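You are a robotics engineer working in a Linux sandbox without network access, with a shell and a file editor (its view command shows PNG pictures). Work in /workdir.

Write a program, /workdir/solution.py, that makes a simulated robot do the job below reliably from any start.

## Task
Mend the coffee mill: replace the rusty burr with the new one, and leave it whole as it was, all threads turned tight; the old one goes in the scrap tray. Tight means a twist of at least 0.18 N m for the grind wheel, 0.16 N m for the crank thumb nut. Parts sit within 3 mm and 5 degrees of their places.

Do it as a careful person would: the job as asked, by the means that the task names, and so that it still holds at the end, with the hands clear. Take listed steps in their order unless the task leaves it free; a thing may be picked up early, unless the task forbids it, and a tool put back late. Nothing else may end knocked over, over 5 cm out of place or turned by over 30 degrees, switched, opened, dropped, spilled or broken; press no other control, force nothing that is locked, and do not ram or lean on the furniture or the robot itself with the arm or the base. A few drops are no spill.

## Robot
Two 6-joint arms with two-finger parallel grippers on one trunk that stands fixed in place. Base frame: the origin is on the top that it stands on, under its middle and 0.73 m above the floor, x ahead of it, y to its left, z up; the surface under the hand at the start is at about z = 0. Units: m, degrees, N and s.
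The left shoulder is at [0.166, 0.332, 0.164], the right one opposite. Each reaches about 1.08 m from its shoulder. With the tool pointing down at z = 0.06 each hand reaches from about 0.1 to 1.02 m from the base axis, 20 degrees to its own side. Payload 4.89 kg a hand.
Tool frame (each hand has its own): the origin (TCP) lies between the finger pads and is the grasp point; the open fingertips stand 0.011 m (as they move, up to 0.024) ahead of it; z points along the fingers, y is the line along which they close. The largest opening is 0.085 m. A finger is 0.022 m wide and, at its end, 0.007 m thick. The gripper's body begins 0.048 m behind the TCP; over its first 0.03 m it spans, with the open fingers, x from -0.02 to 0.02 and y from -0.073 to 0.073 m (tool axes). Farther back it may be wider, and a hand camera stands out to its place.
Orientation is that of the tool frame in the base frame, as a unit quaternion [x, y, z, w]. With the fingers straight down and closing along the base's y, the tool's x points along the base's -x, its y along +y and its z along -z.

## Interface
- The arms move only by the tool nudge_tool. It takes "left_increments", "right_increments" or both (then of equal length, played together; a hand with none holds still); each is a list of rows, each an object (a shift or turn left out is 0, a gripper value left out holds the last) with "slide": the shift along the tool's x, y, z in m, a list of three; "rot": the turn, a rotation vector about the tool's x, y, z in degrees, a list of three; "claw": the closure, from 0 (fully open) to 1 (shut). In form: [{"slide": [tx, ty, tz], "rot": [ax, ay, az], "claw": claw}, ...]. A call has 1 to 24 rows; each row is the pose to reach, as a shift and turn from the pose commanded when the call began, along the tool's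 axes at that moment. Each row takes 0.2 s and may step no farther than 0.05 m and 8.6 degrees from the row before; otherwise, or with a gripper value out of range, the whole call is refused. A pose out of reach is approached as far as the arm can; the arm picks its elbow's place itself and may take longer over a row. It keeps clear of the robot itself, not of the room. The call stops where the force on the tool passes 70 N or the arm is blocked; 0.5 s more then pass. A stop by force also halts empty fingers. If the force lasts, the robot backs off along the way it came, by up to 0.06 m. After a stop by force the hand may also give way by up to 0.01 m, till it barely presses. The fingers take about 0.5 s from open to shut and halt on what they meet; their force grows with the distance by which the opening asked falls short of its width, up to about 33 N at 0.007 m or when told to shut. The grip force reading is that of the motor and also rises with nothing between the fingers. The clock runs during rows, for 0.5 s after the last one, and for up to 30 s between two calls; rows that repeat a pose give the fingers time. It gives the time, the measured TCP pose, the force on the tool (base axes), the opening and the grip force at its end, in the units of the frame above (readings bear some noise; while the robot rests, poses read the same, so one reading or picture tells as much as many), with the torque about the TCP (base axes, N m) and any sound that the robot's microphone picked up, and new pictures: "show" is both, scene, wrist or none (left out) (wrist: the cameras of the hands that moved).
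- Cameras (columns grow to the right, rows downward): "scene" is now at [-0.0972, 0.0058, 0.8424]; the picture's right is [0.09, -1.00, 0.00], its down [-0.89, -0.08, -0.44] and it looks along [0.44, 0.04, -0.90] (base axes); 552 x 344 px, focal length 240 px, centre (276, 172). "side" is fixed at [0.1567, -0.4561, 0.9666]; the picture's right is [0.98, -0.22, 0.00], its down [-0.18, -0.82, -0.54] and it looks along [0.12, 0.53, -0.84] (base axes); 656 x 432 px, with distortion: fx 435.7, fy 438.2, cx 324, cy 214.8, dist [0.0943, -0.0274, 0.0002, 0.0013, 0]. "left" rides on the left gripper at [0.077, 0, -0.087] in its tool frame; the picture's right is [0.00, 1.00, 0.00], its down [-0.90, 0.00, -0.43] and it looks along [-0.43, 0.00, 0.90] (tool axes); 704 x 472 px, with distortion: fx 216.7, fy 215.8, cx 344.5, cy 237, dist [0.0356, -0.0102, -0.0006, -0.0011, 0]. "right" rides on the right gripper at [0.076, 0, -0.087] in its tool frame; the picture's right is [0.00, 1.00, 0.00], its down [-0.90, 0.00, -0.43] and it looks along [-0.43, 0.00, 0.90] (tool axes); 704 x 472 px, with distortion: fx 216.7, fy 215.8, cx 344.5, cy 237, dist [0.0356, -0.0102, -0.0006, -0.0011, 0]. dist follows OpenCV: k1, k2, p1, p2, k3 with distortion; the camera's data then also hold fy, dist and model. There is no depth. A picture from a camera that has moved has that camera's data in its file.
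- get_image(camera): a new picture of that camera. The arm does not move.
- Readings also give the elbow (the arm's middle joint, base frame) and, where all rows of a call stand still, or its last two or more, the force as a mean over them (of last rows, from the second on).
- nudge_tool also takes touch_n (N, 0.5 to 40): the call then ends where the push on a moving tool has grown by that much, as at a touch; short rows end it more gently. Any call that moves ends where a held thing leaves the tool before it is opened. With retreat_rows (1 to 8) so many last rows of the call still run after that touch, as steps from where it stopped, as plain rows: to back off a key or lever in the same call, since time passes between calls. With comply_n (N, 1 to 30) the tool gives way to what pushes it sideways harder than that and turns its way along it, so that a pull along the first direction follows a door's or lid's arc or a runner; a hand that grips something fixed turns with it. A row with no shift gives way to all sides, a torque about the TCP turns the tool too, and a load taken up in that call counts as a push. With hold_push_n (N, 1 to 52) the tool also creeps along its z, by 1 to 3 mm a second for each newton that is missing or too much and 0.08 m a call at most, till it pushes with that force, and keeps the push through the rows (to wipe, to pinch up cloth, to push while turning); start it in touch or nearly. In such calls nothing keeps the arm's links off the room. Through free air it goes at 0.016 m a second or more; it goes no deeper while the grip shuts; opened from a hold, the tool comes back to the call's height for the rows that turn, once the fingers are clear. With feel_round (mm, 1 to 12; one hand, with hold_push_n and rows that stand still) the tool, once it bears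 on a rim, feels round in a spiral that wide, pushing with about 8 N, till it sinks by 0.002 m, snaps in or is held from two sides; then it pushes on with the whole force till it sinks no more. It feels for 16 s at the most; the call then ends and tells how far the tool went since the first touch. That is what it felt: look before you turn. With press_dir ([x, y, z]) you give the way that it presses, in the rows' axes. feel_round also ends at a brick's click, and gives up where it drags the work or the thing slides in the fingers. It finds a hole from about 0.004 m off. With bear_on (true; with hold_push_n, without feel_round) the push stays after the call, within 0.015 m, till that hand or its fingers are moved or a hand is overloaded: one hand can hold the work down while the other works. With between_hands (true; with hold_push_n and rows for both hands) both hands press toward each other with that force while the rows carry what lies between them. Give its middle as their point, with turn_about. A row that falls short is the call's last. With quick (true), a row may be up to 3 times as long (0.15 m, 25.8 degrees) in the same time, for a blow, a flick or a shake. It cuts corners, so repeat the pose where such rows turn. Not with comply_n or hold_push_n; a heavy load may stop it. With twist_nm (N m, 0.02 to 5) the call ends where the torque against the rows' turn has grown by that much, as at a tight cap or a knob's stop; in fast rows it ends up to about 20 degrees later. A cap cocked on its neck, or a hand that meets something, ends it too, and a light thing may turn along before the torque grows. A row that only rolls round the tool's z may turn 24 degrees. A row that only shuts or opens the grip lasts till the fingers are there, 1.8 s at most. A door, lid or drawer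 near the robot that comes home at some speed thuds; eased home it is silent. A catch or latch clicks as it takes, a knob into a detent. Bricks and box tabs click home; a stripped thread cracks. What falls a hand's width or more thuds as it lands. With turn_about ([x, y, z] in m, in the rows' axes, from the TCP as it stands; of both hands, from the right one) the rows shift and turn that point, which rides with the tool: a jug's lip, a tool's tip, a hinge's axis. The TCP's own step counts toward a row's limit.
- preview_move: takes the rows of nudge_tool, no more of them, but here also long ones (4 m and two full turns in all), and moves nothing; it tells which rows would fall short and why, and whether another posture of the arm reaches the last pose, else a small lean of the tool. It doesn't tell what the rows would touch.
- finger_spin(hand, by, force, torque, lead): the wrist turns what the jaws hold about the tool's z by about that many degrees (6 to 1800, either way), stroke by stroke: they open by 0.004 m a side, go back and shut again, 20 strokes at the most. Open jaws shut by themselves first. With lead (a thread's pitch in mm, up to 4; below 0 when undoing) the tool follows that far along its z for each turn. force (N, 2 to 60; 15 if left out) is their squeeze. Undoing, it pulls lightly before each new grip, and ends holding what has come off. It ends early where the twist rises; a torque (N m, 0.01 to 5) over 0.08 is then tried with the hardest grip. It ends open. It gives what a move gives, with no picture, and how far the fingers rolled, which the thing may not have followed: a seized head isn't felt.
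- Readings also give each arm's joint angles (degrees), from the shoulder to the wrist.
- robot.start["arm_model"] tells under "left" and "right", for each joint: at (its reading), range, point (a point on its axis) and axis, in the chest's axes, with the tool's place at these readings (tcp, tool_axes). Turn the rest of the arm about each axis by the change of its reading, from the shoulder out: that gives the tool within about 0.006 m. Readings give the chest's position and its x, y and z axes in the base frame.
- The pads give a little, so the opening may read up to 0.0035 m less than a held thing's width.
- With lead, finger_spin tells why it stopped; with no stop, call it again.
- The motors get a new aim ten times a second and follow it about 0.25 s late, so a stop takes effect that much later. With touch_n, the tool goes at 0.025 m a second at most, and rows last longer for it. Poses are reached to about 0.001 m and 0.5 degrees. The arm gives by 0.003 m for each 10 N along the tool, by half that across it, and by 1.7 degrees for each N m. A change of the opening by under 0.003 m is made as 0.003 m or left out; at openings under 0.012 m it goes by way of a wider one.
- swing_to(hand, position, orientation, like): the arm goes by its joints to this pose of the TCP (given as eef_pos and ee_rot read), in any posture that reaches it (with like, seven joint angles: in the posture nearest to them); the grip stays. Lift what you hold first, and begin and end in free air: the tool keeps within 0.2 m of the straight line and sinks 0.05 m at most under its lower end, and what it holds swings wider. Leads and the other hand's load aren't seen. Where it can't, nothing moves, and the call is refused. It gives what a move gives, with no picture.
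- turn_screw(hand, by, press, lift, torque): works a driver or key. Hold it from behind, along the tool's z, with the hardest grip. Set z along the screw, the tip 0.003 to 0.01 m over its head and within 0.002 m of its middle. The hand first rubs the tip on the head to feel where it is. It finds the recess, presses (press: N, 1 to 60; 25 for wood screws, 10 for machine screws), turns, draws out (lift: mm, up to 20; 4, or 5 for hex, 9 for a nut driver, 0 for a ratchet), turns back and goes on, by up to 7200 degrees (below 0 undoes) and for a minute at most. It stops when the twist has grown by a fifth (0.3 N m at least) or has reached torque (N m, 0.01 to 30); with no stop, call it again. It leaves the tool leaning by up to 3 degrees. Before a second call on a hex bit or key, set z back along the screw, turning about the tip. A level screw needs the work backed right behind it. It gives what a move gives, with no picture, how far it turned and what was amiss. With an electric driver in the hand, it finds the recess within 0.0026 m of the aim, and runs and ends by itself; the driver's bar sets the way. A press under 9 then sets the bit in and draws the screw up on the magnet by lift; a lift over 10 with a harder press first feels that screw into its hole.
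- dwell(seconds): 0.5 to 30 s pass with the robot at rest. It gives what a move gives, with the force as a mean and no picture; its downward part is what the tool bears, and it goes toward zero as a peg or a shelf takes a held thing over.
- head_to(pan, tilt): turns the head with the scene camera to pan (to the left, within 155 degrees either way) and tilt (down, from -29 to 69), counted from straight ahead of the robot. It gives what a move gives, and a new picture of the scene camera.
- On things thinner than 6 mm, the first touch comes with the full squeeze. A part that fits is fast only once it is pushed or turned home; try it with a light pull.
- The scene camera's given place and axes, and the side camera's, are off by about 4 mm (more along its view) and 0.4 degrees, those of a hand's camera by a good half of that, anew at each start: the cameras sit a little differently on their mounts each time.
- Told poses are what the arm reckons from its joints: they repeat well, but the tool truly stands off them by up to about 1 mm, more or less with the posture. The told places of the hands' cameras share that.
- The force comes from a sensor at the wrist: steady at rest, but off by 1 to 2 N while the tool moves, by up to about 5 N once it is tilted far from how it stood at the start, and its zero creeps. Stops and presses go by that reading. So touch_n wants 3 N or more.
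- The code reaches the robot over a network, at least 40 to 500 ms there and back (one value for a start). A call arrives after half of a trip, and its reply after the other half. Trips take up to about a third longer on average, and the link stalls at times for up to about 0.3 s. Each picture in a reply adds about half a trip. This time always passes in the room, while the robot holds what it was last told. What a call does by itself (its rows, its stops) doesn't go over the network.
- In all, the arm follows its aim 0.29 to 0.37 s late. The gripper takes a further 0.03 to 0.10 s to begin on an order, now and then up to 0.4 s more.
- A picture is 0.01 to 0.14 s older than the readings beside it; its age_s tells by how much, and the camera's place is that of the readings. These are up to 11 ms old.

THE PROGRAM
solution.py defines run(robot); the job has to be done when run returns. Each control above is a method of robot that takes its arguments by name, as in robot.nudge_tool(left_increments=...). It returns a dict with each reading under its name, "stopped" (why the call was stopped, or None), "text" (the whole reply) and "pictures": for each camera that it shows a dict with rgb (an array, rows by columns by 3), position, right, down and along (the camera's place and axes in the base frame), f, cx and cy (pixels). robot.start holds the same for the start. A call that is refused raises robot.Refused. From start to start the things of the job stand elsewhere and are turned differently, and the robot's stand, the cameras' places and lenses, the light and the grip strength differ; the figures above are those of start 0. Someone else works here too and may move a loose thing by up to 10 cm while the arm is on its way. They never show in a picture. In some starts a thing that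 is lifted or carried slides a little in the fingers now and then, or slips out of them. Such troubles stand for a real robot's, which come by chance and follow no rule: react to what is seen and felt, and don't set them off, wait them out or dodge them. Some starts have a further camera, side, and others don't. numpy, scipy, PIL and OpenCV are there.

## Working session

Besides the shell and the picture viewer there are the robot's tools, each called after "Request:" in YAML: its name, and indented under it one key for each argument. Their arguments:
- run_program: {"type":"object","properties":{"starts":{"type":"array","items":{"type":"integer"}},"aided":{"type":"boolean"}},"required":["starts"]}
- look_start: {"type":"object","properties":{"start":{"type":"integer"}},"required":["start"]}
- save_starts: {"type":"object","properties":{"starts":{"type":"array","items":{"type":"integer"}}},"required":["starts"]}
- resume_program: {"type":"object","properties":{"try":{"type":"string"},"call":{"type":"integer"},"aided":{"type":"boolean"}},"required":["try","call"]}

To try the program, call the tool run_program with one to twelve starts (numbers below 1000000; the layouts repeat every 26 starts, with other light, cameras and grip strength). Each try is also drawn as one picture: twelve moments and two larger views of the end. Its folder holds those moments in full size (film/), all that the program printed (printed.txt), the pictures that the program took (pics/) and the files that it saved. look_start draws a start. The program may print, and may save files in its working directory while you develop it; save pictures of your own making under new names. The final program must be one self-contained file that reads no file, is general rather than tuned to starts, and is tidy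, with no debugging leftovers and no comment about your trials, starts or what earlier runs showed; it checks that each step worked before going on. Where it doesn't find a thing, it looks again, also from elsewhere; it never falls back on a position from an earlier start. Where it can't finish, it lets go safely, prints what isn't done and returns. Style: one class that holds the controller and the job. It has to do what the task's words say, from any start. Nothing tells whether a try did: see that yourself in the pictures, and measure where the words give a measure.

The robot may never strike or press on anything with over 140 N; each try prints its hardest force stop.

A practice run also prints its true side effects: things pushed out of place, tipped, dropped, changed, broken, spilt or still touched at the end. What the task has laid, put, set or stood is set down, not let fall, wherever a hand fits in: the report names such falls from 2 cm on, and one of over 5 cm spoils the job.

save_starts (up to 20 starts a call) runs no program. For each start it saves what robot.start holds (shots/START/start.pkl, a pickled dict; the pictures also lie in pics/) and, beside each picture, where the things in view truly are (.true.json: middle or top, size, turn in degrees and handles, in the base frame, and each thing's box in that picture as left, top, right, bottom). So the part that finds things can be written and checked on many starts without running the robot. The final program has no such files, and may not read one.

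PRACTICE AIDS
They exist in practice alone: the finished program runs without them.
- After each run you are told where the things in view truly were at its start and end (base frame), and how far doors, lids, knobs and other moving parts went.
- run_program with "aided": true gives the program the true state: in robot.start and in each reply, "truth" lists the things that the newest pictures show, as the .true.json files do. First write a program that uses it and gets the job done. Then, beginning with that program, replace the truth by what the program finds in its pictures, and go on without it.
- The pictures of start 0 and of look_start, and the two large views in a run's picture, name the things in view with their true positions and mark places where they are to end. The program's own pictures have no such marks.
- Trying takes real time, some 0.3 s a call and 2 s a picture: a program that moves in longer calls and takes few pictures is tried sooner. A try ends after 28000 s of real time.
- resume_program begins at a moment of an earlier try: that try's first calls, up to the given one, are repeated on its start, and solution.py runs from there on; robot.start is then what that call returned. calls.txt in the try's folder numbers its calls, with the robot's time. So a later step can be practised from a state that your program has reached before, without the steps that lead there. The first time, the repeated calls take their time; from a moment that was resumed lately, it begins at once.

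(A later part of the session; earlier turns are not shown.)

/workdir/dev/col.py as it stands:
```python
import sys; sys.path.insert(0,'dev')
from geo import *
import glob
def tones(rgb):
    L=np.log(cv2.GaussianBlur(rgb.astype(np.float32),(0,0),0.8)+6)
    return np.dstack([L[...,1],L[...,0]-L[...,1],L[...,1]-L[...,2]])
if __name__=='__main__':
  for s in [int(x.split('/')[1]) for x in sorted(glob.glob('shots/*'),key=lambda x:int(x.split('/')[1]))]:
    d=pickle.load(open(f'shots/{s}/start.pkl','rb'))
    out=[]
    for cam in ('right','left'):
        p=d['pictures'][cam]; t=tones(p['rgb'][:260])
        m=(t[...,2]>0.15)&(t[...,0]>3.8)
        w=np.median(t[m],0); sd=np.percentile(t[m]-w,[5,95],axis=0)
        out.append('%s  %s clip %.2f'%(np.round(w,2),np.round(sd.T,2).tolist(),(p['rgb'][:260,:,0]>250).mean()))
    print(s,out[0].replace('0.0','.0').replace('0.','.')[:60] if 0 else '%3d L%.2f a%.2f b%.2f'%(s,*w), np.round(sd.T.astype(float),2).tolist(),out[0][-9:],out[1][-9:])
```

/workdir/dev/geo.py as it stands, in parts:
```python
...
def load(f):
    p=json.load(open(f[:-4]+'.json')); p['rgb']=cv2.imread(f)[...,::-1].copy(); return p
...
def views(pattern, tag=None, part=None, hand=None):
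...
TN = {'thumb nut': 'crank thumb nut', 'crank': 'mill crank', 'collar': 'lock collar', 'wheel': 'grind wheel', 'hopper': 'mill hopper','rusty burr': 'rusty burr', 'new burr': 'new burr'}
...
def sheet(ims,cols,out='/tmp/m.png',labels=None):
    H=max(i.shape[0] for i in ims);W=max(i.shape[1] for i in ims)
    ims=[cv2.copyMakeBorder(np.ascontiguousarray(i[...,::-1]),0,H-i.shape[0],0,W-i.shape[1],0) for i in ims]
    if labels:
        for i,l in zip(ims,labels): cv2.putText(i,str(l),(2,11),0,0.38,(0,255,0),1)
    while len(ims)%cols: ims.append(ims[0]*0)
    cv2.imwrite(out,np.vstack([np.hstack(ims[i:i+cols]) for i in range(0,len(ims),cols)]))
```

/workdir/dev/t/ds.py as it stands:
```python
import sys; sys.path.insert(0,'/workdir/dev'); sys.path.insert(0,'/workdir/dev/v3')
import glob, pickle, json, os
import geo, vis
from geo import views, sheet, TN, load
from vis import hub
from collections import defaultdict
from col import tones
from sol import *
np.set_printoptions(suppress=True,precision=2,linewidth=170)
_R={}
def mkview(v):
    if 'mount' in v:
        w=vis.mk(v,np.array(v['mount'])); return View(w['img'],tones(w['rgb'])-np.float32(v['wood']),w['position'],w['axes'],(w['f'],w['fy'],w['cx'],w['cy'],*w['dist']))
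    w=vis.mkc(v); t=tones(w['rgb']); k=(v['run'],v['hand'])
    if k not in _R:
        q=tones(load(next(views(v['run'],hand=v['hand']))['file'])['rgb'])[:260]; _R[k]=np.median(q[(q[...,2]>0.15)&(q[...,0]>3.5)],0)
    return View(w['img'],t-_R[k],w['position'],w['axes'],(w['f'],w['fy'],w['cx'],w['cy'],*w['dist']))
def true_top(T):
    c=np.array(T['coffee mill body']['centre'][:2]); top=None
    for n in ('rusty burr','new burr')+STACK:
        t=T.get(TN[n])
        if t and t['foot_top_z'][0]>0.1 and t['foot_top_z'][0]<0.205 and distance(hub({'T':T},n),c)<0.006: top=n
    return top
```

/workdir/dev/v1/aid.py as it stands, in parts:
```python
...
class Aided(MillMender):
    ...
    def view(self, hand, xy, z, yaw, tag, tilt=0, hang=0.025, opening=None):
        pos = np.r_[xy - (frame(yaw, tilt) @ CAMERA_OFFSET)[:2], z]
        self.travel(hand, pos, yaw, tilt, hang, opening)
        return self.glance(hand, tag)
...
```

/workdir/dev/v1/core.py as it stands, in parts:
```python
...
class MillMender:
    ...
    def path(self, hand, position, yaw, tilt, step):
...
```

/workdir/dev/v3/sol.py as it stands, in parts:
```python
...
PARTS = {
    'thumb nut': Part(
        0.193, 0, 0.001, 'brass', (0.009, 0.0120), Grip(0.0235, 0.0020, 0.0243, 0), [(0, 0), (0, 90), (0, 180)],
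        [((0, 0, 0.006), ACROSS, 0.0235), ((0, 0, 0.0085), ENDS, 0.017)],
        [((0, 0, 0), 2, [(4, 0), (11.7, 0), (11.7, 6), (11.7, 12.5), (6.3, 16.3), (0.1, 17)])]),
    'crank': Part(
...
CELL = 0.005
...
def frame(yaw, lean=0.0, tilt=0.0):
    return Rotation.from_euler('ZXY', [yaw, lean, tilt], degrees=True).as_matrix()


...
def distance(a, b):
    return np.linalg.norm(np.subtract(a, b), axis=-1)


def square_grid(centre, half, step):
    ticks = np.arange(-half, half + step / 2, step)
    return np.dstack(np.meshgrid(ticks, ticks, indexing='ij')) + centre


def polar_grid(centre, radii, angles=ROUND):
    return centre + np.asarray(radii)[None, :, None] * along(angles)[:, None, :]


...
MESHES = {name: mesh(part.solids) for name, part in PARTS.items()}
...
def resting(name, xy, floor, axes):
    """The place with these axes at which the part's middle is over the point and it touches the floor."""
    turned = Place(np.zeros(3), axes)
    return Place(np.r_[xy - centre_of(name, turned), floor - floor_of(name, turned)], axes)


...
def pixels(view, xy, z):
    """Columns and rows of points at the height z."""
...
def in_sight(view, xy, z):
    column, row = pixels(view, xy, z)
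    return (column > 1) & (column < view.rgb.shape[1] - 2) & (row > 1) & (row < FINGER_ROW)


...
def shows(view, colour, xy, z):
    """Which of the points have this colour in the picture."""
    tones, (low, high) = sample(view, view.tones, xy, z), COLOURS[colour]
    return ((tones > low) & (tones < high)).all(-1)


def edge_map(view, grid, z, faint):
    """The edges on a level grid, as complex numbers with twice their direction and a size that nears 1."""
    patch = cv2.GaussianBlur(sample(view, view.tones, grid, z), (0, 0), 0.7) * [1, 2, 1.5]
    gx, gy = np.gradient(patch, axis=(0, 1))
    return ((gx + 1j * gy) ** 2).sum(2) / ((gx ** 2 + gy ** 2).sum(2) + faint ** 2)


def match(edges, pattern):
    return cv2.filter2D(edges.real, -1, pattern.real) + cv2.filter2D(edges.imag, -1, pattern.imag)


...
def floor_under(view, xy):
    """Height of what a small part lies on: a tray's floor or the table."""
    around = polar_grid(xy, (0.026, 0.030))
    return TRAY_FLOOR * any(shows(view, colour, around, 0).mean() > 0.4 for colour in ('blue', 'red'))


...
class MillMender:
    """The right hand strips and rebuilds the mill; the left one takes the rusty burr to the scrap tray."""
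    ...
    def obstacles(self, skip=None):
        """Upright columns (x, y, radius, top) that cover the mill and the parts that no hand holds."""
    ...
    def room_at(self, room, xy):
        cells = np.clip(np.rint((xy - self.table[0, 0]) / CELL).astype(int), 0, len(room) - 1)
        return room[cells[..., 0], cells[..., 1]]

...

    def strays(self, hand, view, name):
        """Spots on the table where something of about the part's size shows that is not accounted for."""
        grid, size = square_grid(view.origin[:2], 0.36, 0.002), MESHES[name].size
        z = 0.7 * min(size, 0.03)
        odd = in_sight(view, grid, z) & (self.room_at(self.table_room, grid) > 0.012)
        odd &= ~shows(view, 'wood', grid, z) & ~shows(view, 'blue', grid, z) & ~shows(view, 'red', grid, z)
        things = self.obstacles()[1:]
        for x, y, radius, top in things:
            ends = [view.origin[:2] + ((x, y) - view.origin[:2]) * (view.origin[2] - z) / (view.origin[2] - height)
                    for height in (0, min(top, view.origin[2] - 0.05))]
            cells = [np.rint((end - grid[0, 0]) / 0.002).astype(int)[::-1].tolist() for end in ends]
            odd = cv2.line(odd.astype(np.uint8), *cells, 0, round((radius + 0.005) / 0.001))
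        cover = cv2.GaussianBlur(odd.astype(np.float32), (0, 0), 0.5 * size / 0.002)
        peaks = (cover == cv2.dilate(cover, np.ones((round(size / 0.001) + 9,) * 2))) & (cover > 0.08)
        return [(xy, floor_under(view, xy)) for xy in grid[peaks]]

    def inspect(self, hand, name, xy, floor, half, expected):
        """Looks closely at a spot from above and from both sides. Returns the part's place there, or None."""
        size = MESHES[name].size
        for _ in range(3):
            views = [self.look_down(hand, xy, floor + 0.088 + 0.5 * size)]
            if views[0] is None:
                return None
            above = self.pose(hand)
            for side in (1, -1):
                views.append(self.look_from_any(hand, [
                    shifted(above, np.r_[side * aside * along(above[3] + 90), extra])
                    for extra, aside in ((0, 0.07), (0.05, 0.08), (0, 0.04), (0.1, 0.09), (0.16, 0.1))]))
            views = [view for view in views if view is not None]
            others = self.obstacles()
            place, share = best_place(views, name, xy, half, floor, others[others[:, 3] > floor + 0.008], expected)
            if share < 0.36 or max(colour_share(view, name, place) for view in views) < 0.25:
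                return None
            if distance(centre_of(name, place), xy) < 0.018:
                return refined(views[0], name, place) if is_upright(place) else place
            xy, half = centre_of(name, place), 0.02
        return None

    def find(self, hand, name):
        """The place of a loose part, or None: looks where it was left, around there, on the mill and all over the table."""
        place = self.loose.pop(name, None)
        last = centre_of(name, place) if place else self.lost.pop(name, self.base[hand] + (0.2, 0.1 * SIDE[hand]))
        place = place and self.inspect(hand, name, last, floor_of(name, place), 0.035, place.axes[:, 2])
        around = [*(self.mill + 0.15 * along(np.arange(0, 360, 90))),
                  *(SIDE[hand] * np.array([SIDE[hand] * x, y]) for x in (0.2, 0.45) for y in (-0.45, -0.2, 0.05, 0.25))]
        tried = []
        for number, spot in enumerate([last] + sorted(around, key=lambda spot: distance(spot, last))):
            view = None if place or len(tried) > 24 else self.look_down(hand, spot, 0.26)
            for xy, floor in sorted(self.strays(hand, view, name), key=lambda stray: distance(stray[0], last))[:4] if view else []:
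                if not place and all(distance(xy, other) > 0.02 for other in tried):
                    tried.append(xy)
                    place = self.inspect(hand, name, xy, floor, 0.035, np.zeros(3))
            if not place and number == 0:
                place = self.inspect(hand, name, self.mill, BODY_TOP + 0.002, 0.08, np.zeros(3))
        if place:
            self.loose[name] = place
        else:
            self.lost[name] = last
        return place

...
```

View /tmp/st.png

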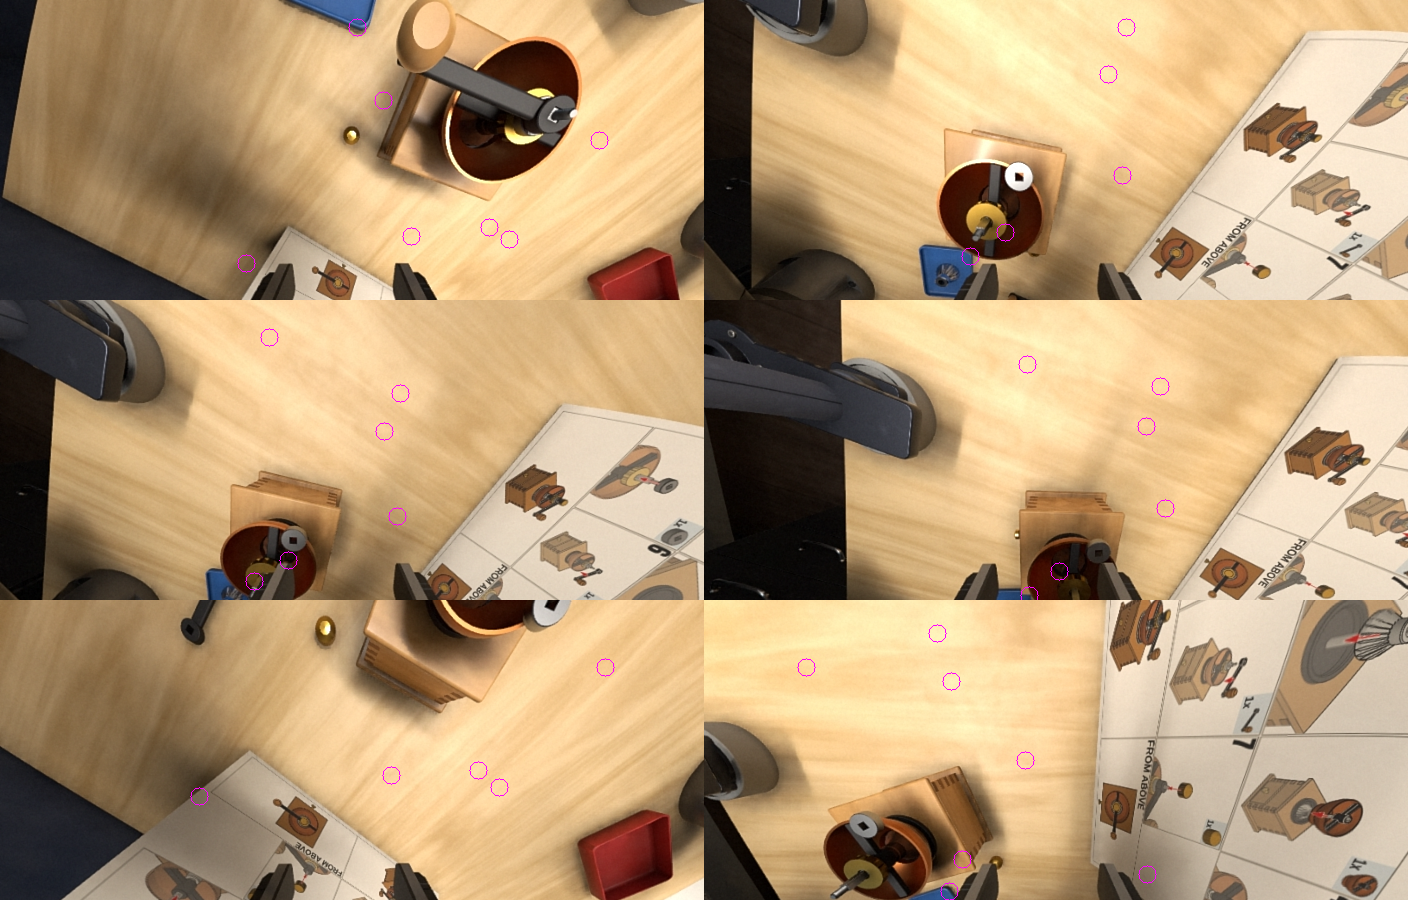

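```bash
cd /workdir; cat > dev/t/sc.py <<'E'
import glob,re,sys,numpy as np
from collections import defaultdict
T=defaultdict(list);F=defaultdict(list)
for f in sorted(glob.glob('runs/*/calls.log')):
    L=[l for l in open(f) if l.startswith('# ')]
    for i,l in enumerate(L):
        m=re.match(r'# inspect (.*?) \[.*?\] (\S+) share (.*) -> (.*)',l)
        if not m: continue
        g=re.findall(r'(\d\.\d+)/(\d+)((?: c\d\.\d+)*)',m[3])
        if not g: continue
        true=False
        if m[4]!='None' and i+1<len(L):
            e=re.match(r'# found .* err \[\s*(\S+)\s+(\S+?)\s*\]',L[i+1]); true=bool(e) and np.hypot(float(e[1]),float(e[2]))<12
        for s,t,c in g:
            c=[float(x) for x in re.findall(r'c(\S+)',c)]
            if c: (T if true else F)[m[1],t].append((float(s),float(np.median(c)),f[5:17]))
for n,D in (('true',T),('false/none',F)):
    print(n)
    for k,v in sorted(D.items()):
        v=sorted(v,key=lambda x:(x[0]+.5*x[1])*(1 if n=='true' else -1))
        print(k,len(v),' '.join('%.2f+c%.2f=%.2f'%(s,c,s+.5*c) for s,c,_ in v[:5]))
E
python dev/t/sc.py
```

```text
true
('collar', '0') 18 0.50+c0.88=0.94 0.71+c0.97=1.19 0.74+c0.97=1.23 0.73+c1.00=1.23 0.75+c0.97=1.23
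('crank', '0') 17 0.60+c0.52=0.86 0.61+c0.52=0.87 0.60+c0.55=0.88 0.60+c0.56=0.88 0.62+c0.52=0.88
('crank', '75') 8 0.54+c0.34=0.71 0.56+c0.30=0.71 0.67+c0.36=0.85 0.69+c0.34=0.86 0.72+c0.34=0.89
('hopper', '0') 19 0.79+c0.52=1.05 0.80+c0.50=1.05 0.81+c0.49=1.06 0.80+c0.51=1.06 0.84+c0.50=1.09
('hopper', '177') 4 0.54+c0.55=0.82 0.62+c0.58=0.91 0.67+c0.56=0.95 0.75+c0.60=1.05
('hopper', '62') 22 0.56+c0.67=0.90 0.57+c0.66=0.90 0.54+c0.72=0.90 0.55+c0.70=0.90 0.55+c0.71=0.91
('new burr', '0') 20 0.76+c0.81=1.17 0.67+c1.00=1.17 0.67+c1.00=1.17 0.80+c0.74=1.17 0.79+c0.77=1.18
('rusty burr', '0') 14 0.76+c0.91=1.22 0.76+c0.93=1.23 0.74+c0.98=1.23 0.76+c0.95=1.23 0.74+c1.00=1.24
('rusty burr', '111') 4 0.64+c1.00=1.14 0.65+c1.00=1.15 0.65+c1.00=1.15 0.70+c1.00=1.20
('thumb nut', '0') 16 0.87+c0.62=1.18 0.84+c0.70=1.19 0.83+c0.72=1.19 0.82+c0.74=1.19 0.85+c0.72=1.21
('thumb nut', '180') 4 0.61+c0.81=1.02 0.61+c0.86=1.04 0.60+c0.91=1.05 0.61+c0.90=1.06
('thumb nut', '90') 2 0.77+c0.85=1.20 0.79+c0.88=1.23
('wheel', '0') 16 0.78+c1.00=1.28 0.79+c1.00=1.29 0.79+c1.00=1.29 0.80+c1.00=1.30 0.81+c1.00=1.31
false/none
('collar', '90') 23 0.39+c0.95=0.86 0.49+c0.45=0.71 0.49+c0.45=0.71 0.49+c0.45=0.71 0.49+c0.45=0.71
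('thumb nut', '90') 8 0.47+c0.00=0.47 0.46+c0.00=0.46 0.43+c0.00=0.43 0.42+c0.00=0.42 0.38+c0.00=0.38
```

Request:
look_start:
  start: 8

```text
time: 0.0
left_eef_pos: [0.4746, 0.0072, 0.4069]
left_ee_rot: [0.0, 1.0, 0.0, 0.0]
left_force: [-0.1, 0.0, -0.1]
left_moment: [0.0, -0.02, 0.0]
left_width: 0.0852
left_gripper_force: 0.1
left_joint angles: [31.6, 11.4, 0.0, 68.6, 80.0, 90.0, 31.6]
left_elbow: [0.128, 0.37, 0.5809]
right_eef_pos: [0.409, -0.4328, 0.4601]
right_ee_rot: [0.0, 1.0, 0.0, 0.0]
right_force: [-0.2, 0.1, 0.0]
right_moment: [-0.01, -0.04, -0.01]
right_width: 0.0852
right_gripper_force: 0.0
right_joint angles: [-24.7, -19.8, 0.0, 89.1, 69.3, 90.0, -24.7]
right_elbow: [-0.068, -0.3539, 0.5639]
chest position: [0.0, -0.0002, 0.164]
chest axes: [[1.0, 0.0, 0.0], [0.0, 1.0, 0.0], [0.0, 0.0, 1.0]]
head pan, tilt: [-2.1, 64.3]
pictures: runs/032_start8/pics/000_scene.png, runs/032_start8/pics/000_right.png, runs/032_start8/pics/000_left.png, runs/032_start8/pics/000_side.png
```

```bash
cd /workdir; ls shots; python - <<'E'
import json,glob
for s in (8,34,60,86,10,36):
    seen={}
    for f in glob.glob(f'shots/{s}/**/*.true.json',recursive=True):
        d=json.load(open(f)); 
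        for t in (d if isinstance(d,list) else d.get('things',d)): seen[t['name']]=t
    print(s)
    for n,t in seen.items(): print('  ',n,t.get('centre',t.get('top')),t.get('yaw'),t.get('tilt'),t.get('foot_top_z'))
E
```

```text
0
1
10
11
12
13
14
15
16
17
18
19
2
20
21
22
23
24
25
3
34
36
4
43
44
5
6
60
62
7
8
86
9
8
   coffee mill body [0.294, -0.084, 0.062] -178.0 105 [-0.027, 0.151]
   new burr [0.26, -0.367, 0.02] -64.0 0 [0.004, 0.035]
   mill hopper [0.295, -0.114, 0.053] -178.0 105 [-0.003, 0.11]
   lock collar [0.296, -0.156, 0.043] 180.0 105 [0.029, 0.057]
   mill crank [0.247, -0.182, 0.032] -179.0 105 [0.009, 0.055]
   grind wheel [0.296, -0.147, 0.045] -180.0 105 [0.027, 0.063]
   crank thumb nut [0.297, -0.18, 0.036] 179.0 105 [0.022, 0.051]
   cmill scrap [0.218, 0.324, 0.004] -110.0 None None
   coffee mill drawer [0.292, -0.018, 0.101] None None None
   coffee mill leaflet [0.625, -0.093, 0.133] -92.0 0 [0.0, 0.265]
34
   coffee mill body [0.275, -0.041, 0.064] 179.0 91 [-0.002, 0.13]
   new burr [0.26, -0.367, 0.02] -64.0 0 [0.004, 0.035]
   mill hopper [0.275, -0.072, 0.063] 179.0 91 [0.01, 0.116]
   lock collar [0.275, -0.116, 0.063] 179.0 91 [0.05, 0.076]
   mill crank [0.225, -0.142, 0.059] 179.0 91 [0.041, 0.077]
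   grind wheel [0.275, -0.107, 0.063] 179.0 91 [0.046, 0.08]
   crank thumb nut [0.275, -0.141, 0.063] 179.0 91 [0.05, 0.076]
   cmill scrap [0.218, 0.324, 0.004] -110.0 None None
   coffee mill leaflet [0.625, -0.093, 0.133] -92.0 0 [0.0, 0.265]
   coffee mill drawer [0.276, 0.033, 0.086] None None None
60
   coffee mill body [0.236, 0.041, 0.064] 161.0 91 [-0.002, 0.13]
   new burr [0.26, -0.367, 0.02] -64.0 0 [0.004, 0.035]
   mill hopper [0.226, 0.012, 0.063] 160.0 91 [0.0, 0.127]
   lock collar [0.211, -0.029, 0.063] 160.0 91 [0.05, 0.076]
   mill crank [0.156, -0.038, 0.058] 160.0 91 [0.04, 0.077]
   grind wheel [0.214, -0.02, 0.063] 161.0 91 [0.046, 0.08]
   crank thumb nut [0.203, -0.052, 0.063] 160.0 91 [0.05, 0.076]
   rusty burr [0.23, 0.026, 0.063] 161.0 91 [0.042, 0.085]
   cmill scrap [0.218, 0.324, 0.004] -110.0 None None
   coffee mill leaflet [0.625, -0.093, 0.133] -92.0 0 [0.0, 0.265]
   coffee mill drawer [0.261, 0.111, 0.086] None None None
86
   coffee mill body [0.295, -0.084, 0.062] -178.0 105 [-0.028, 0.152]
   new burr [0.26, -0.367, 0.02] -64.0 0 [0.004, 0.035]
   mill hopper [0.296, -0.114, 0.054] -178.0 105 [-0.003, 0.11]
   lock collar [0.297, -0.156, 0.042] 180.0 105 [0.029, 0.056]
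   mill crank [0.249, -0.182, 0.032] -179.0 105 [0.009, 0.054]
   grind wheel [0.297, -0.147, 0.045] -179.0 105 [0.027, 0.062]
   crank thumb nut [0.298, -0.18, 0.035] 179.0 105 [0.02, 0.051]
   rusty burr [0.296, -0.106, 0.055] -172.0 105 [0.026, 0.085]
   cmill scrap [0.218, 0.324, 0.004] -110.0 None None
   coffee mill drawer [0.293, -0.018, 0.102] None None None
   coffee mill leaflet [0.625, -0.093, 0.133] -92.0 0 [0.0, 0.265]
   blue parts tray [0.26, -0.367, 0.006] -64.0 0 [0.0, 0.012]
10
   coffee mill body [0.277, -0.172, 0.102] -25.0 0 [0.0, 0.204]
   new burr [0.265, -0.416, 0.02] -104.0 0 [0.004, 0.035]
   mill hopper [0.277, -0.172, 0.133] -25.0 0 [0.103, 0.163]
   lock collar [0.277, -0.172, 0.176] -23.0 0 [0.172, 0.181]
   mill crank [0.323, -0.191, 0.203] -22.0 0 [0.181, 0.226]
   grind wheel [0.277, -0.172, 0.167] -31.0 0 [0.163, 0.172]
   crank thumb nut [0.277, -0.172, 0.201] -27.0 0 [0.193, 0.21]
   rusty burr [0.277, -0.172, 0.119] -25.0 0 [0.103, 0.134]
   cmill scrap [0.207, 0.271, 0.004] -99.0 None None
   coffee mill leaflet [0.616, 0.033, 0.133] -98.0 0 [0.0, 0.265]
   blue parts tray [0.265, -0.416, 0.006] -104.0 0 [0.0, 0.012]
36
   coffee mill body [0.278, -0.171, 0.102] -25.0 0 [0.0, 0.204]
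   new burr [0.265, -0.416, 0.02] -104.0 0 [0.004, 0.035]
   mill hopper [0.277, -0.171, 0.133] -25.0 0 [0.103, 0.163]
   lock collar [0.278, -0.171, 0.176] -22.0 0 [0.172, 0.181]
   mill crank [0.324, -0.189, 0.203] -22.0 0 [0.181, 0.226]
   grind wheel [0.278, -0.171, 0.167] -31.0 0 [0.163, 0.172]
   crank thumb nut [0.278, -0.171, 0.201] -27.0 0 [0.193, 0.21]
   rusty burr [0.278, -0.171, 0.119] -25.0 0 [0.103, 0.134]
   cmill scrap [0.207, 0.271, 0.004] -99.0 None None
   coffee mill leaflet [0.616, 0.033, 0.133] -98.0 0 [0.0, 0.265]
   coffee mill drawer [0.269, -0.19, 0.028] None None None
```

```bash
cd /workdir; python - <<'E'
import cv2,glob,numpy as np
ims=[]
for s in (8,34,60,86):
    fs=sorted(glob.glob(f'shots/{s}/**/*scene.png',recursive=True))+sorted(glob.glob(f'shots/{s}/**/*left.png',recursive=True))
    print(fs)
    ims.append(np.hstack([cv2.resize(cv2.imread(fs[0]),(690,430)),cv2.imread(fs[1])[:430]]))
cv2.imwrite('/tmp/a.png',np.vstack([ims[0],ims[2]]))
E
```

```text
['shots/8/pics/000_scene.png', 'shots/8/pics/000_left.png']
['shots/34/pics/000_scene.png', 'shots/34/pics/000_left.png']
['shots/60/pics/000_scene.png', 'shots/60/pics/000_left.png']
['shots/86/pics/000_scene.png', 'shots/86/pics/000_left.png']
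```

View /tmp/a.png

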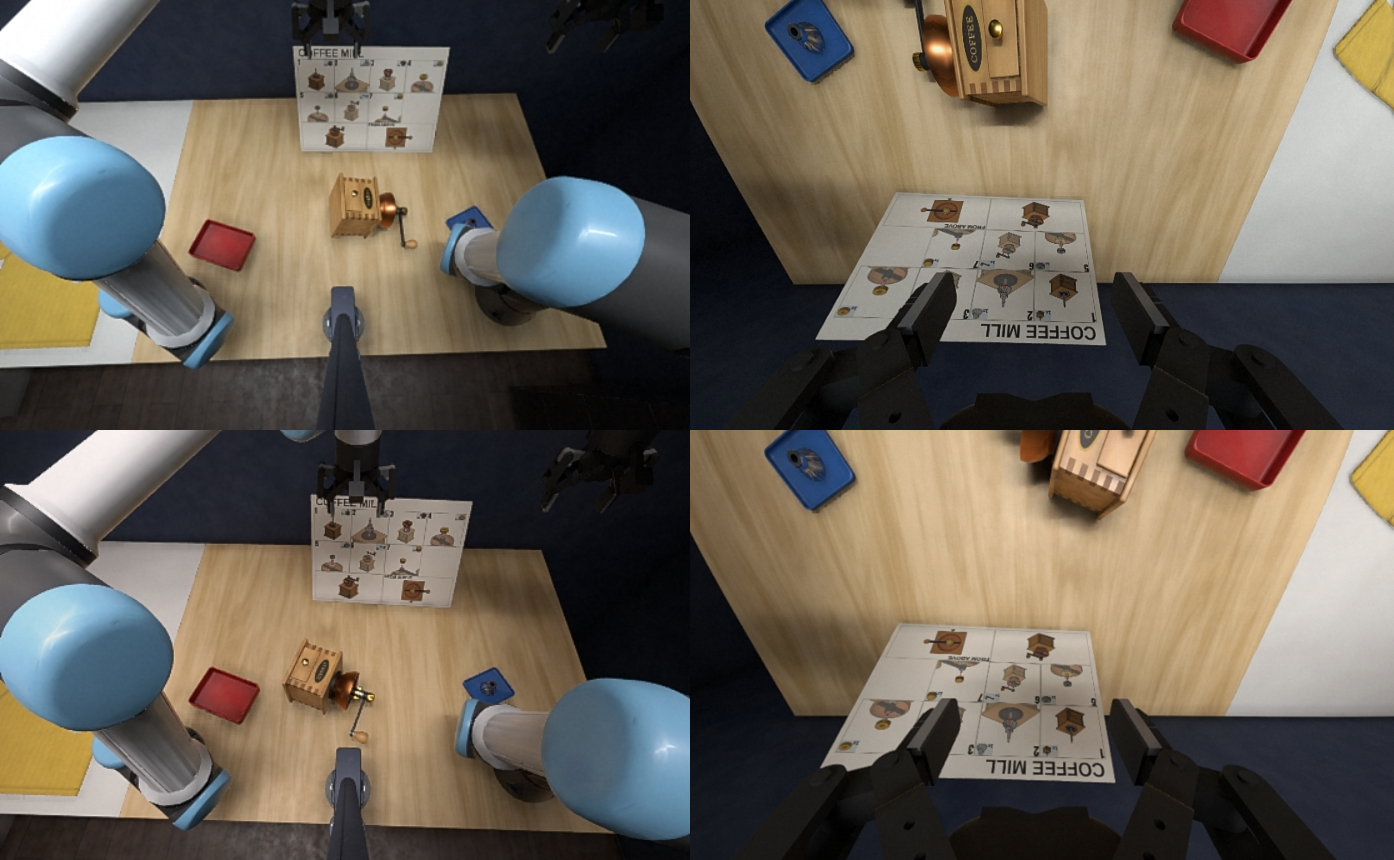

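```bash
cd /workdir; cp -r dev/v3 dev/v4; rm -rf dev/v4/__pycache__; sed -i 's#dev/v3#dev/v4#' dev/t/ds.py; sed -n 1,200p dev/geo.py | grep -n -A22 "^def views"; cat > dev/t/sy.py <<'E'
import sys; sys.path.insert(0,'/workdir/dev/t')
from ds import *
def fake(v):
    m=MillMender.__new__(MillMender); T=v['T']
    m.table=square_grid(np.array([0.4,0.0]),0.8,CELL); r=cv2.imread(os.path.dirname(os.path.dirname(v['file']))+'/room.png',0).astype(np.float32)/1500
    n=r.shape[0]; m.bare_room=r[:,:n][::-1,::-1]; m.table_room=r[:,n:][::-1,::-1]
    b=T['coffee mill body']; m.mill=np.array(b['centre'][:2]); m.mill_yaw=b['yaw']; m.top=true_top(T); m.hopper_turn=0; m.load={'right':None,'left':None}; m.loose={}
    for n in PARTS:
        t=T.get(TN.get(n))
        if t and t['foot_top_z'][0]<0.02 and n!=v.get('load'):
            m.loose[n]=resting(n,np.array(t['centre'][:2]),0.0,frame(t['yaw'],0,0))
    return m
if __name__=='__main__':
  st=defaultdict(lambda:[0,0,0]); miss=[]; fal=[]
  for pat in sys.argv[1:]:
    T={}; last=None
    for v in views(pat):
        if v['run']!=last: T={}; last=v['run']
        T.update(v['T']); now=dict(v['T']); v['T']=T
        if v['tag'] not in ('find','measure_mill') or v['pos'][2]<0.25 or v.get('load') or 'coffee mill body' not in T: continue
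        w=mkview(v); m=fake(v)
        for n in list(m.loose):
            if TN[n] not in now: continue
            xy=np.array(T[TN[n]]['centre'][:2])
            if distance(xy,w.origin[:2])>0.25 or not in_sight(w,polar_grid(xy,(0.02,)),0.01).all() or distance(xy,m.mill)<0.13 and distance(w.origin[:2],m.mill)>0.03: continue
            p=m.loose.pop(n); s=m.strays(w,n); m.loose[n]=p
            hit=any(distance(xy,q)<0.03+0.03*(n in('crank','hopper')) for q,_ in s); f=[q.round(3) for q,_ in s if distance(xy,q)>0.06]
            st[n][0]+=1; st[n][1]+=hit; st[n][2]+=len(f)
            if not hit: miss.append((v['run'],v['n'],n,xy))
            if f: fal.append((v['run'][-8:],v['n'],n,f))
  for n,x in st.items(): print(n,'views %d hit %d false %d'%tuple(x))
  for x in miss[:12]: print('miss',x)
  for x in fal[::max(1,len(fal)//8)]: print('false',x[:3],np.array(x[3]).tolist())
E
python - <<'E'
import re
p='/workdir/dev/v4/sol.py'; s=open(p).read()
s=s.replace("def strays(self, hand, view, name):","def strays(self, view, name):").replace("self.strays(hand, view, name)","self.strays(view, name)")
open(p,'w').write(s)
E
time python dev/t/sy.py '031_*' '028_start13[3-6]'
```

```text
19:def views(pattern, tag=None, part=None, hand=None):
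20-    for d in sorted(glob.glob('/workdir/runs/'+pattern)):
21-        if not os.path.exists(d+'/views.jsonl'): continue
22-        fs=sorted((f for f in glob.glob(d+'/pics/*.png') if f.endswith(('_left.png','_right.png')) and not os.path.basename(f).startswith('000')),key=lambda f:int(os.path.basename(f).split('_')[0]))
23-        for l,f in zip(open(d+'/views.jsonl'),fs):
24-            v=json.loads(l); assert v['hand'] in f
25-            if tag and not any(v['tag']==t or (t.endswith('*') and v['tag'].startswith(t[:-1])) for t in tag.split('|')): continue
26-            if part is not None and v['part'] not in part.split('|'): continue
27-            if hand and v['hand']!=hand: continue
28-            v['file']=f; v['run']=d.split('/')[-1]; v['T']={t['name']:t for t in v.get('truth',[])}
29-            yield v
30-TN = {'thumb nut': 'crank thumb nut', 'crank': 'mill crank', 'collar': 'lock collar', 'wheel': 'grind wheel', 'hopper': 'mill hopper','rusty burr': 'rusty burr', 'new burr': 'new burr'}
31-def patch(pic,xy,z,half,res): return ortho(pic,xy[0]-half,xy[0]+half,xy[1]-half,xy[1]+half,z,res)
32-def sheet(ims,cols,out='/tmp/m.png',labels=None):
33-    H=max(i.shape[0] for i in ims);W=max(i.shape[1] for i in ims)
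34-    ims=[cv2.copyMakeBorder(np.ascontiguousarray(i[...,::-1]),0,H-i.shape[0],0,W-i.shape[1],0) for i in ims]
35-    if labels:
36-        for i,l in zip(ims,labels): cv2.putText(i,str(l),(2,11),0,0.38,(0,255,0),1)
37-    while len(ims)%cols: ims.append(ims[0]*0)
38-    cv2.imwrite(out,np.vstack([np.hstack(ims[i:i+cols]) for i in range(0,len(ims),cols)]))
thumb nut views 114 hit 114 false 218
collar views 67 hit 58 false 62
wheel views 42 hit 42 false 109
crank views 67 hit 67 false 82
rusty burr views 6 hit 6 false 42
new burr views 2 hit 2 false 53
hopper views 20 hit 20 false 15
miss ('031_start137', 96, 'collar', array([ 0.27, -0.01]))
miss ('031_start137', 113, 'collar', array([ 0.27, -0.01]))
miss ('031_start137', 154, 'collar', array([ 0.27, -0.01]))
miss ('031_start137', 168, 'collar', array([ 0.27, -0.01]))
miss ('031_start137', 188, 'collar', array([ 0.27, -0.01]))
miss ('031_start137', 202, 'collar', array([ 0.27, -0.01]))
miss ('031_start137', 242, 'collar', array([ 0.27, -0.01]))
miss ('031_start137', 274, 'collar', array([ 0.27, -0.01]))
miss ('031_start137', 295, 'collar', array([ 0.27, -0.01]))
false ('start132', 176, 'thumb nut') [[0.12, 0.055]]
false ('start132', 829, 'collar') [[0.199, -0.138]]
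false ('start135', 100, 'thumb nut') [[0.263, -0.226], [0.637, -0.172]]
false ('start135', 520, 'hopper') [[0.612, -0.189]]
false ('start137', 298, 'crank') [[0.62, -0.464]]
false ('start141', 897, 'hopper') [[0.52, -0.095]]
false ('start134', 219, 'collar') [[0.212, -0.041], [0.212, 0.087], [0.238, -0.133], [0.242, 0.051], [0.256, -0.197], [0.26, -0.047], [0.264, 0.075], [0.266, -0.109], [0.31, -0.289]]
false ('start135', 107, 'collar') [[0.26, -0.224], [0.636, -0.172]]
false ('start135', 336, 'thumb nut') [[0.263, -0.226], [0.637, -0.172]]
real	0m27.190s
user	0m23.954s
sys	0m3.879s
```

```bash
cd /workdir; python - <<'E'
p='/workdir/dev/v4/sol.py'; s=open(p).read()
a=s.index("    def strays(self"); b=s.index("    def inspect(self")
s=s[:a]+'''    def strays(self, view, name):
        """Spots on the table where something of the part's size and colour shows that is not accounted for."""
        grid, size = square_grid(view.origin[:2], 0.36, 0.002), MESHES[name].size
        z = 0.7 * min(size, 0.03)
        odd = in_sight(view, grid, z) & (self.room_at(self.table_room, grid) > 0.012) & shows(view, PARTS[name].colour, grid, z)
        for colour in ('wood', 'blue', 'red'):
            odd &= ~shows(view, colour, grid, z)
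        odd = cv2.morphologyEx(odd.astype(np.uint8), cv2.MORPH_OPEN, np.ones((2, 2)))
        odd &= cv2.dilate(abs(edge_map(view, grid, z, 0.08)), np.ones((7, 7))) > 0.5
        for x, y, radius, top in self.obstacles()[1:]:
            ends = [view.origin[:2] + ((x, y) - view.origin[:2]) * (view.origin[2] - z) / (view.origin[2] - height)
                    for height in (0, min(top, view.origin[2] - 0.05))]
            cells = [np.rint((end - grid[0, 0]) / 0.002).astype(int)[::-1].tolist() for end in ends]
            cv2.line(odd, *cells, 0, round((radius + 0.003) / 0.001))
        cover = cv2.GaussianBlur(odd.astype(np.float32), (0, 0), 0.5 * size / 0.002)
        peaks = (cover == cv2.dilate(cover, np.ones((round(size / 0.001) + 9,) * 2))) & (cover > 0.08)
        return [(xy, floor_under(view, xy)) for xy in grid[peaks]]

'''+s[b:]
open(p,'w').write(s)
E
time python dev/t/sy.py '031_*' '028_start13[3-6]'
```

```text
thumb nut views 114 hit 114 false 0
collar views 67 hit 60 false 15
wheel views 42 hit 42 false 65
crank views 67 hit 62 false 17
rusty burr views 6 hit 6 false 3
new burr views 2 hit 2 false 51
hopper views 20 hit 20 false 0
miss ('031_start132', 399, 'crank', array([ 0.35, -0.04]))
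miss ('031_start132', 402, 'crank', array([ 0.35, -0.04]))
miss ('031_start137', 96, 'collar', array([ 0.27, -0.01]))
miss ('031_start137', 113, 'collar', array([ 0.27, -0.01]))
miss ('031_start137', 154, 'collar', array([ 0.27, -0.01]))
miss ('031_start137', 168, 'collar', array([ 0.27, -0.01]))
miss ('031_start137', 188, 'collar', array([ 0.27, -0.01]))
miss ('031_start137', 202, 'collar', array([ 0.27, -0.01]))
miss ('031_start137', 242, 'collar', array([ 0.27, -0.01]))
miss ('031_start141', 427, 'crank', array([0.45, 0.17]))
miss ('028_start134', 411, 'crank', array([ 0.46, -0.4 ]))
miss ('028_start134', 443, 'crank', array([ 0.39, -0.44]))
false ('start132', 191, 'crank') [[0.541, -0.057]]
false ('start132', 827, 'wheel') [[0.23, -0.13]]
false ('start132', 859, 'crank') [[0.554, -0.031]]
false ('start135', 390, 'crank') [[0.162, 0.097]]
false ('start135', 530, 'wheel') [[0.638, -0.171]]
false ('start141', 100, 'crank') [[0.547, 0.098]]
false ('start134', 443, 'crank') [[0.539, -0.125]]
false ('start135', 186, 'collar') [[0.637, -0.172]]
false ('start135', 276, 'collar') [[0.636, -0.172]]
real	0m29.752s
user	0m31.814s
sys	0m1.500s
```

```bash
cd /workdir; sed -i "s/ \& (cover > 0.08)$/ \& (cover > (0.02 if name == 'crank' else 0.08))/" dev/v4/sol.py; cat > dev/t/sy2.py <<'E'
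import sys; sys.path.insert(0,'/workdir/dev/t')
from sy import *
T={}; ims=[]; last=None
for pat in sys.argv[2:]:
  for v in views(pat):
    if v['run']!=last: T={}; last=v['run']; k=0
    T.update(v['T']); v['T']=T
    if v['tag'] not in ('find','measure_mill') or v['pos'][2]<0.25 or v.get('load') or 'coffee mill body' not in T: continue
    m=fake(v)
    if m.top not in (None,'rusty burr','new burr') or k>1: continue
    k+=1; w=mkview(v); im=np.clip(w.rgb,0,255).astype(np.uint8).copy(); m.loose.pop(sys.argv[1],None)
    s=m.strays(w,sys.argv[1])
    for xy,_ in s:
        c,r=pixels(w,np.array([xy],float),0.012); cv2.circle(im,(int(c[0]),int(r[0])),7,(255,0,255),1)
    ims.append((len(s),im[:280]))
print([n for n,_ in ims]); ims=[i for _,i in sorted(ims,key=lambda x:-x[0])][:4]
sheet(ims,2,'/tmp/a.png')
E
python dev/t/sy2.py 'new burr' '031_*' '028_*'
```

```text
[2, 3, 1, 3, 0, 0, 0, 3, 0, 0, 0, 0, 3, 7, 0, 0, 0, 0, 2, 1, 0, 3]
```

View /tmp/a.png

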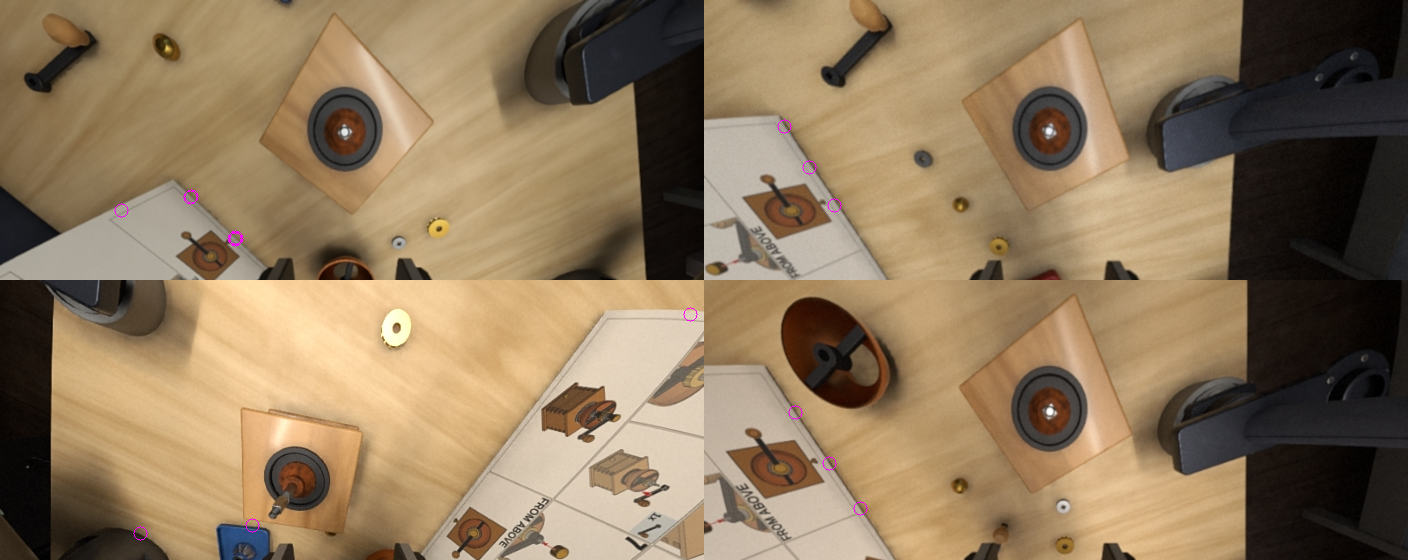

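```bash
cd /workdir; python - <<'E'
import sys; sys.path.insert(0,'/workdir/dev/t')
from ds import *
vs=list(views('031_start132'))
vs=[v for v in vs if v['T'].get('mill hopper',{}).get('tilt',0)>10]
print([(v['n'],v['tag'],v['T']['mill hopper']['centre'],v['T']['mill hopper']['tilt'],v['T']['mill hopper']['foot_top_z']) for v in vs[:4]], vs[0]['T']['coffee mill body'])
ims=[cv2.resize(np.clip(mkview(v).rgb,0,255).astype(np.uint8)[20:260,220:470],None,fx=2,fy=2,interpolation=cv2.INTER_CUBIC) for v in vs[:3]]
sheet(ims,3,'/tmp/a.png')
E
tail -8 runs/031_start132/printed.txt | cut -c1-200
```

```text
[(827, 'measure_mill', [0.195, -0.05, 0.149], 36, [0.083, 0.215]), (829, 'measure_mill', [0.195, -0.05, 0.149], 36, [0.083, 0.215]), (835, 'measure_mill', [0.195, -0.05, 0.149], 36, [0.083, 0.215]), (841, 'measure_mill', [0.195, -0.05, 0.149], 36, [0.083, 0.215])] {'name': 'coffee mill body', 'centre': [0.174, -0.045, 0.102], 'size': [0.13, 0.13, 0.204], 'yaw': -80.0, 'tilt': 0, 'foot_top_z': [0.0, 0.204]}
841 mill err [21.2 -8.2] yaw -20.5 top hopper / new burr
845 no grip on hopper
847 mill err [19.8 -9.8] yaw -11.8 top hopper / new burr
851 no grip on hopper
853 mill err [20. -8.] yaw 28.2 top hopper / new burr
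857 no grip on hopper
859 mill err [19.6 -9.2] yaw -9.0 top hopper / new burr
Stopped because the hopper does not come off. Not done: put the thumb nut on.
```

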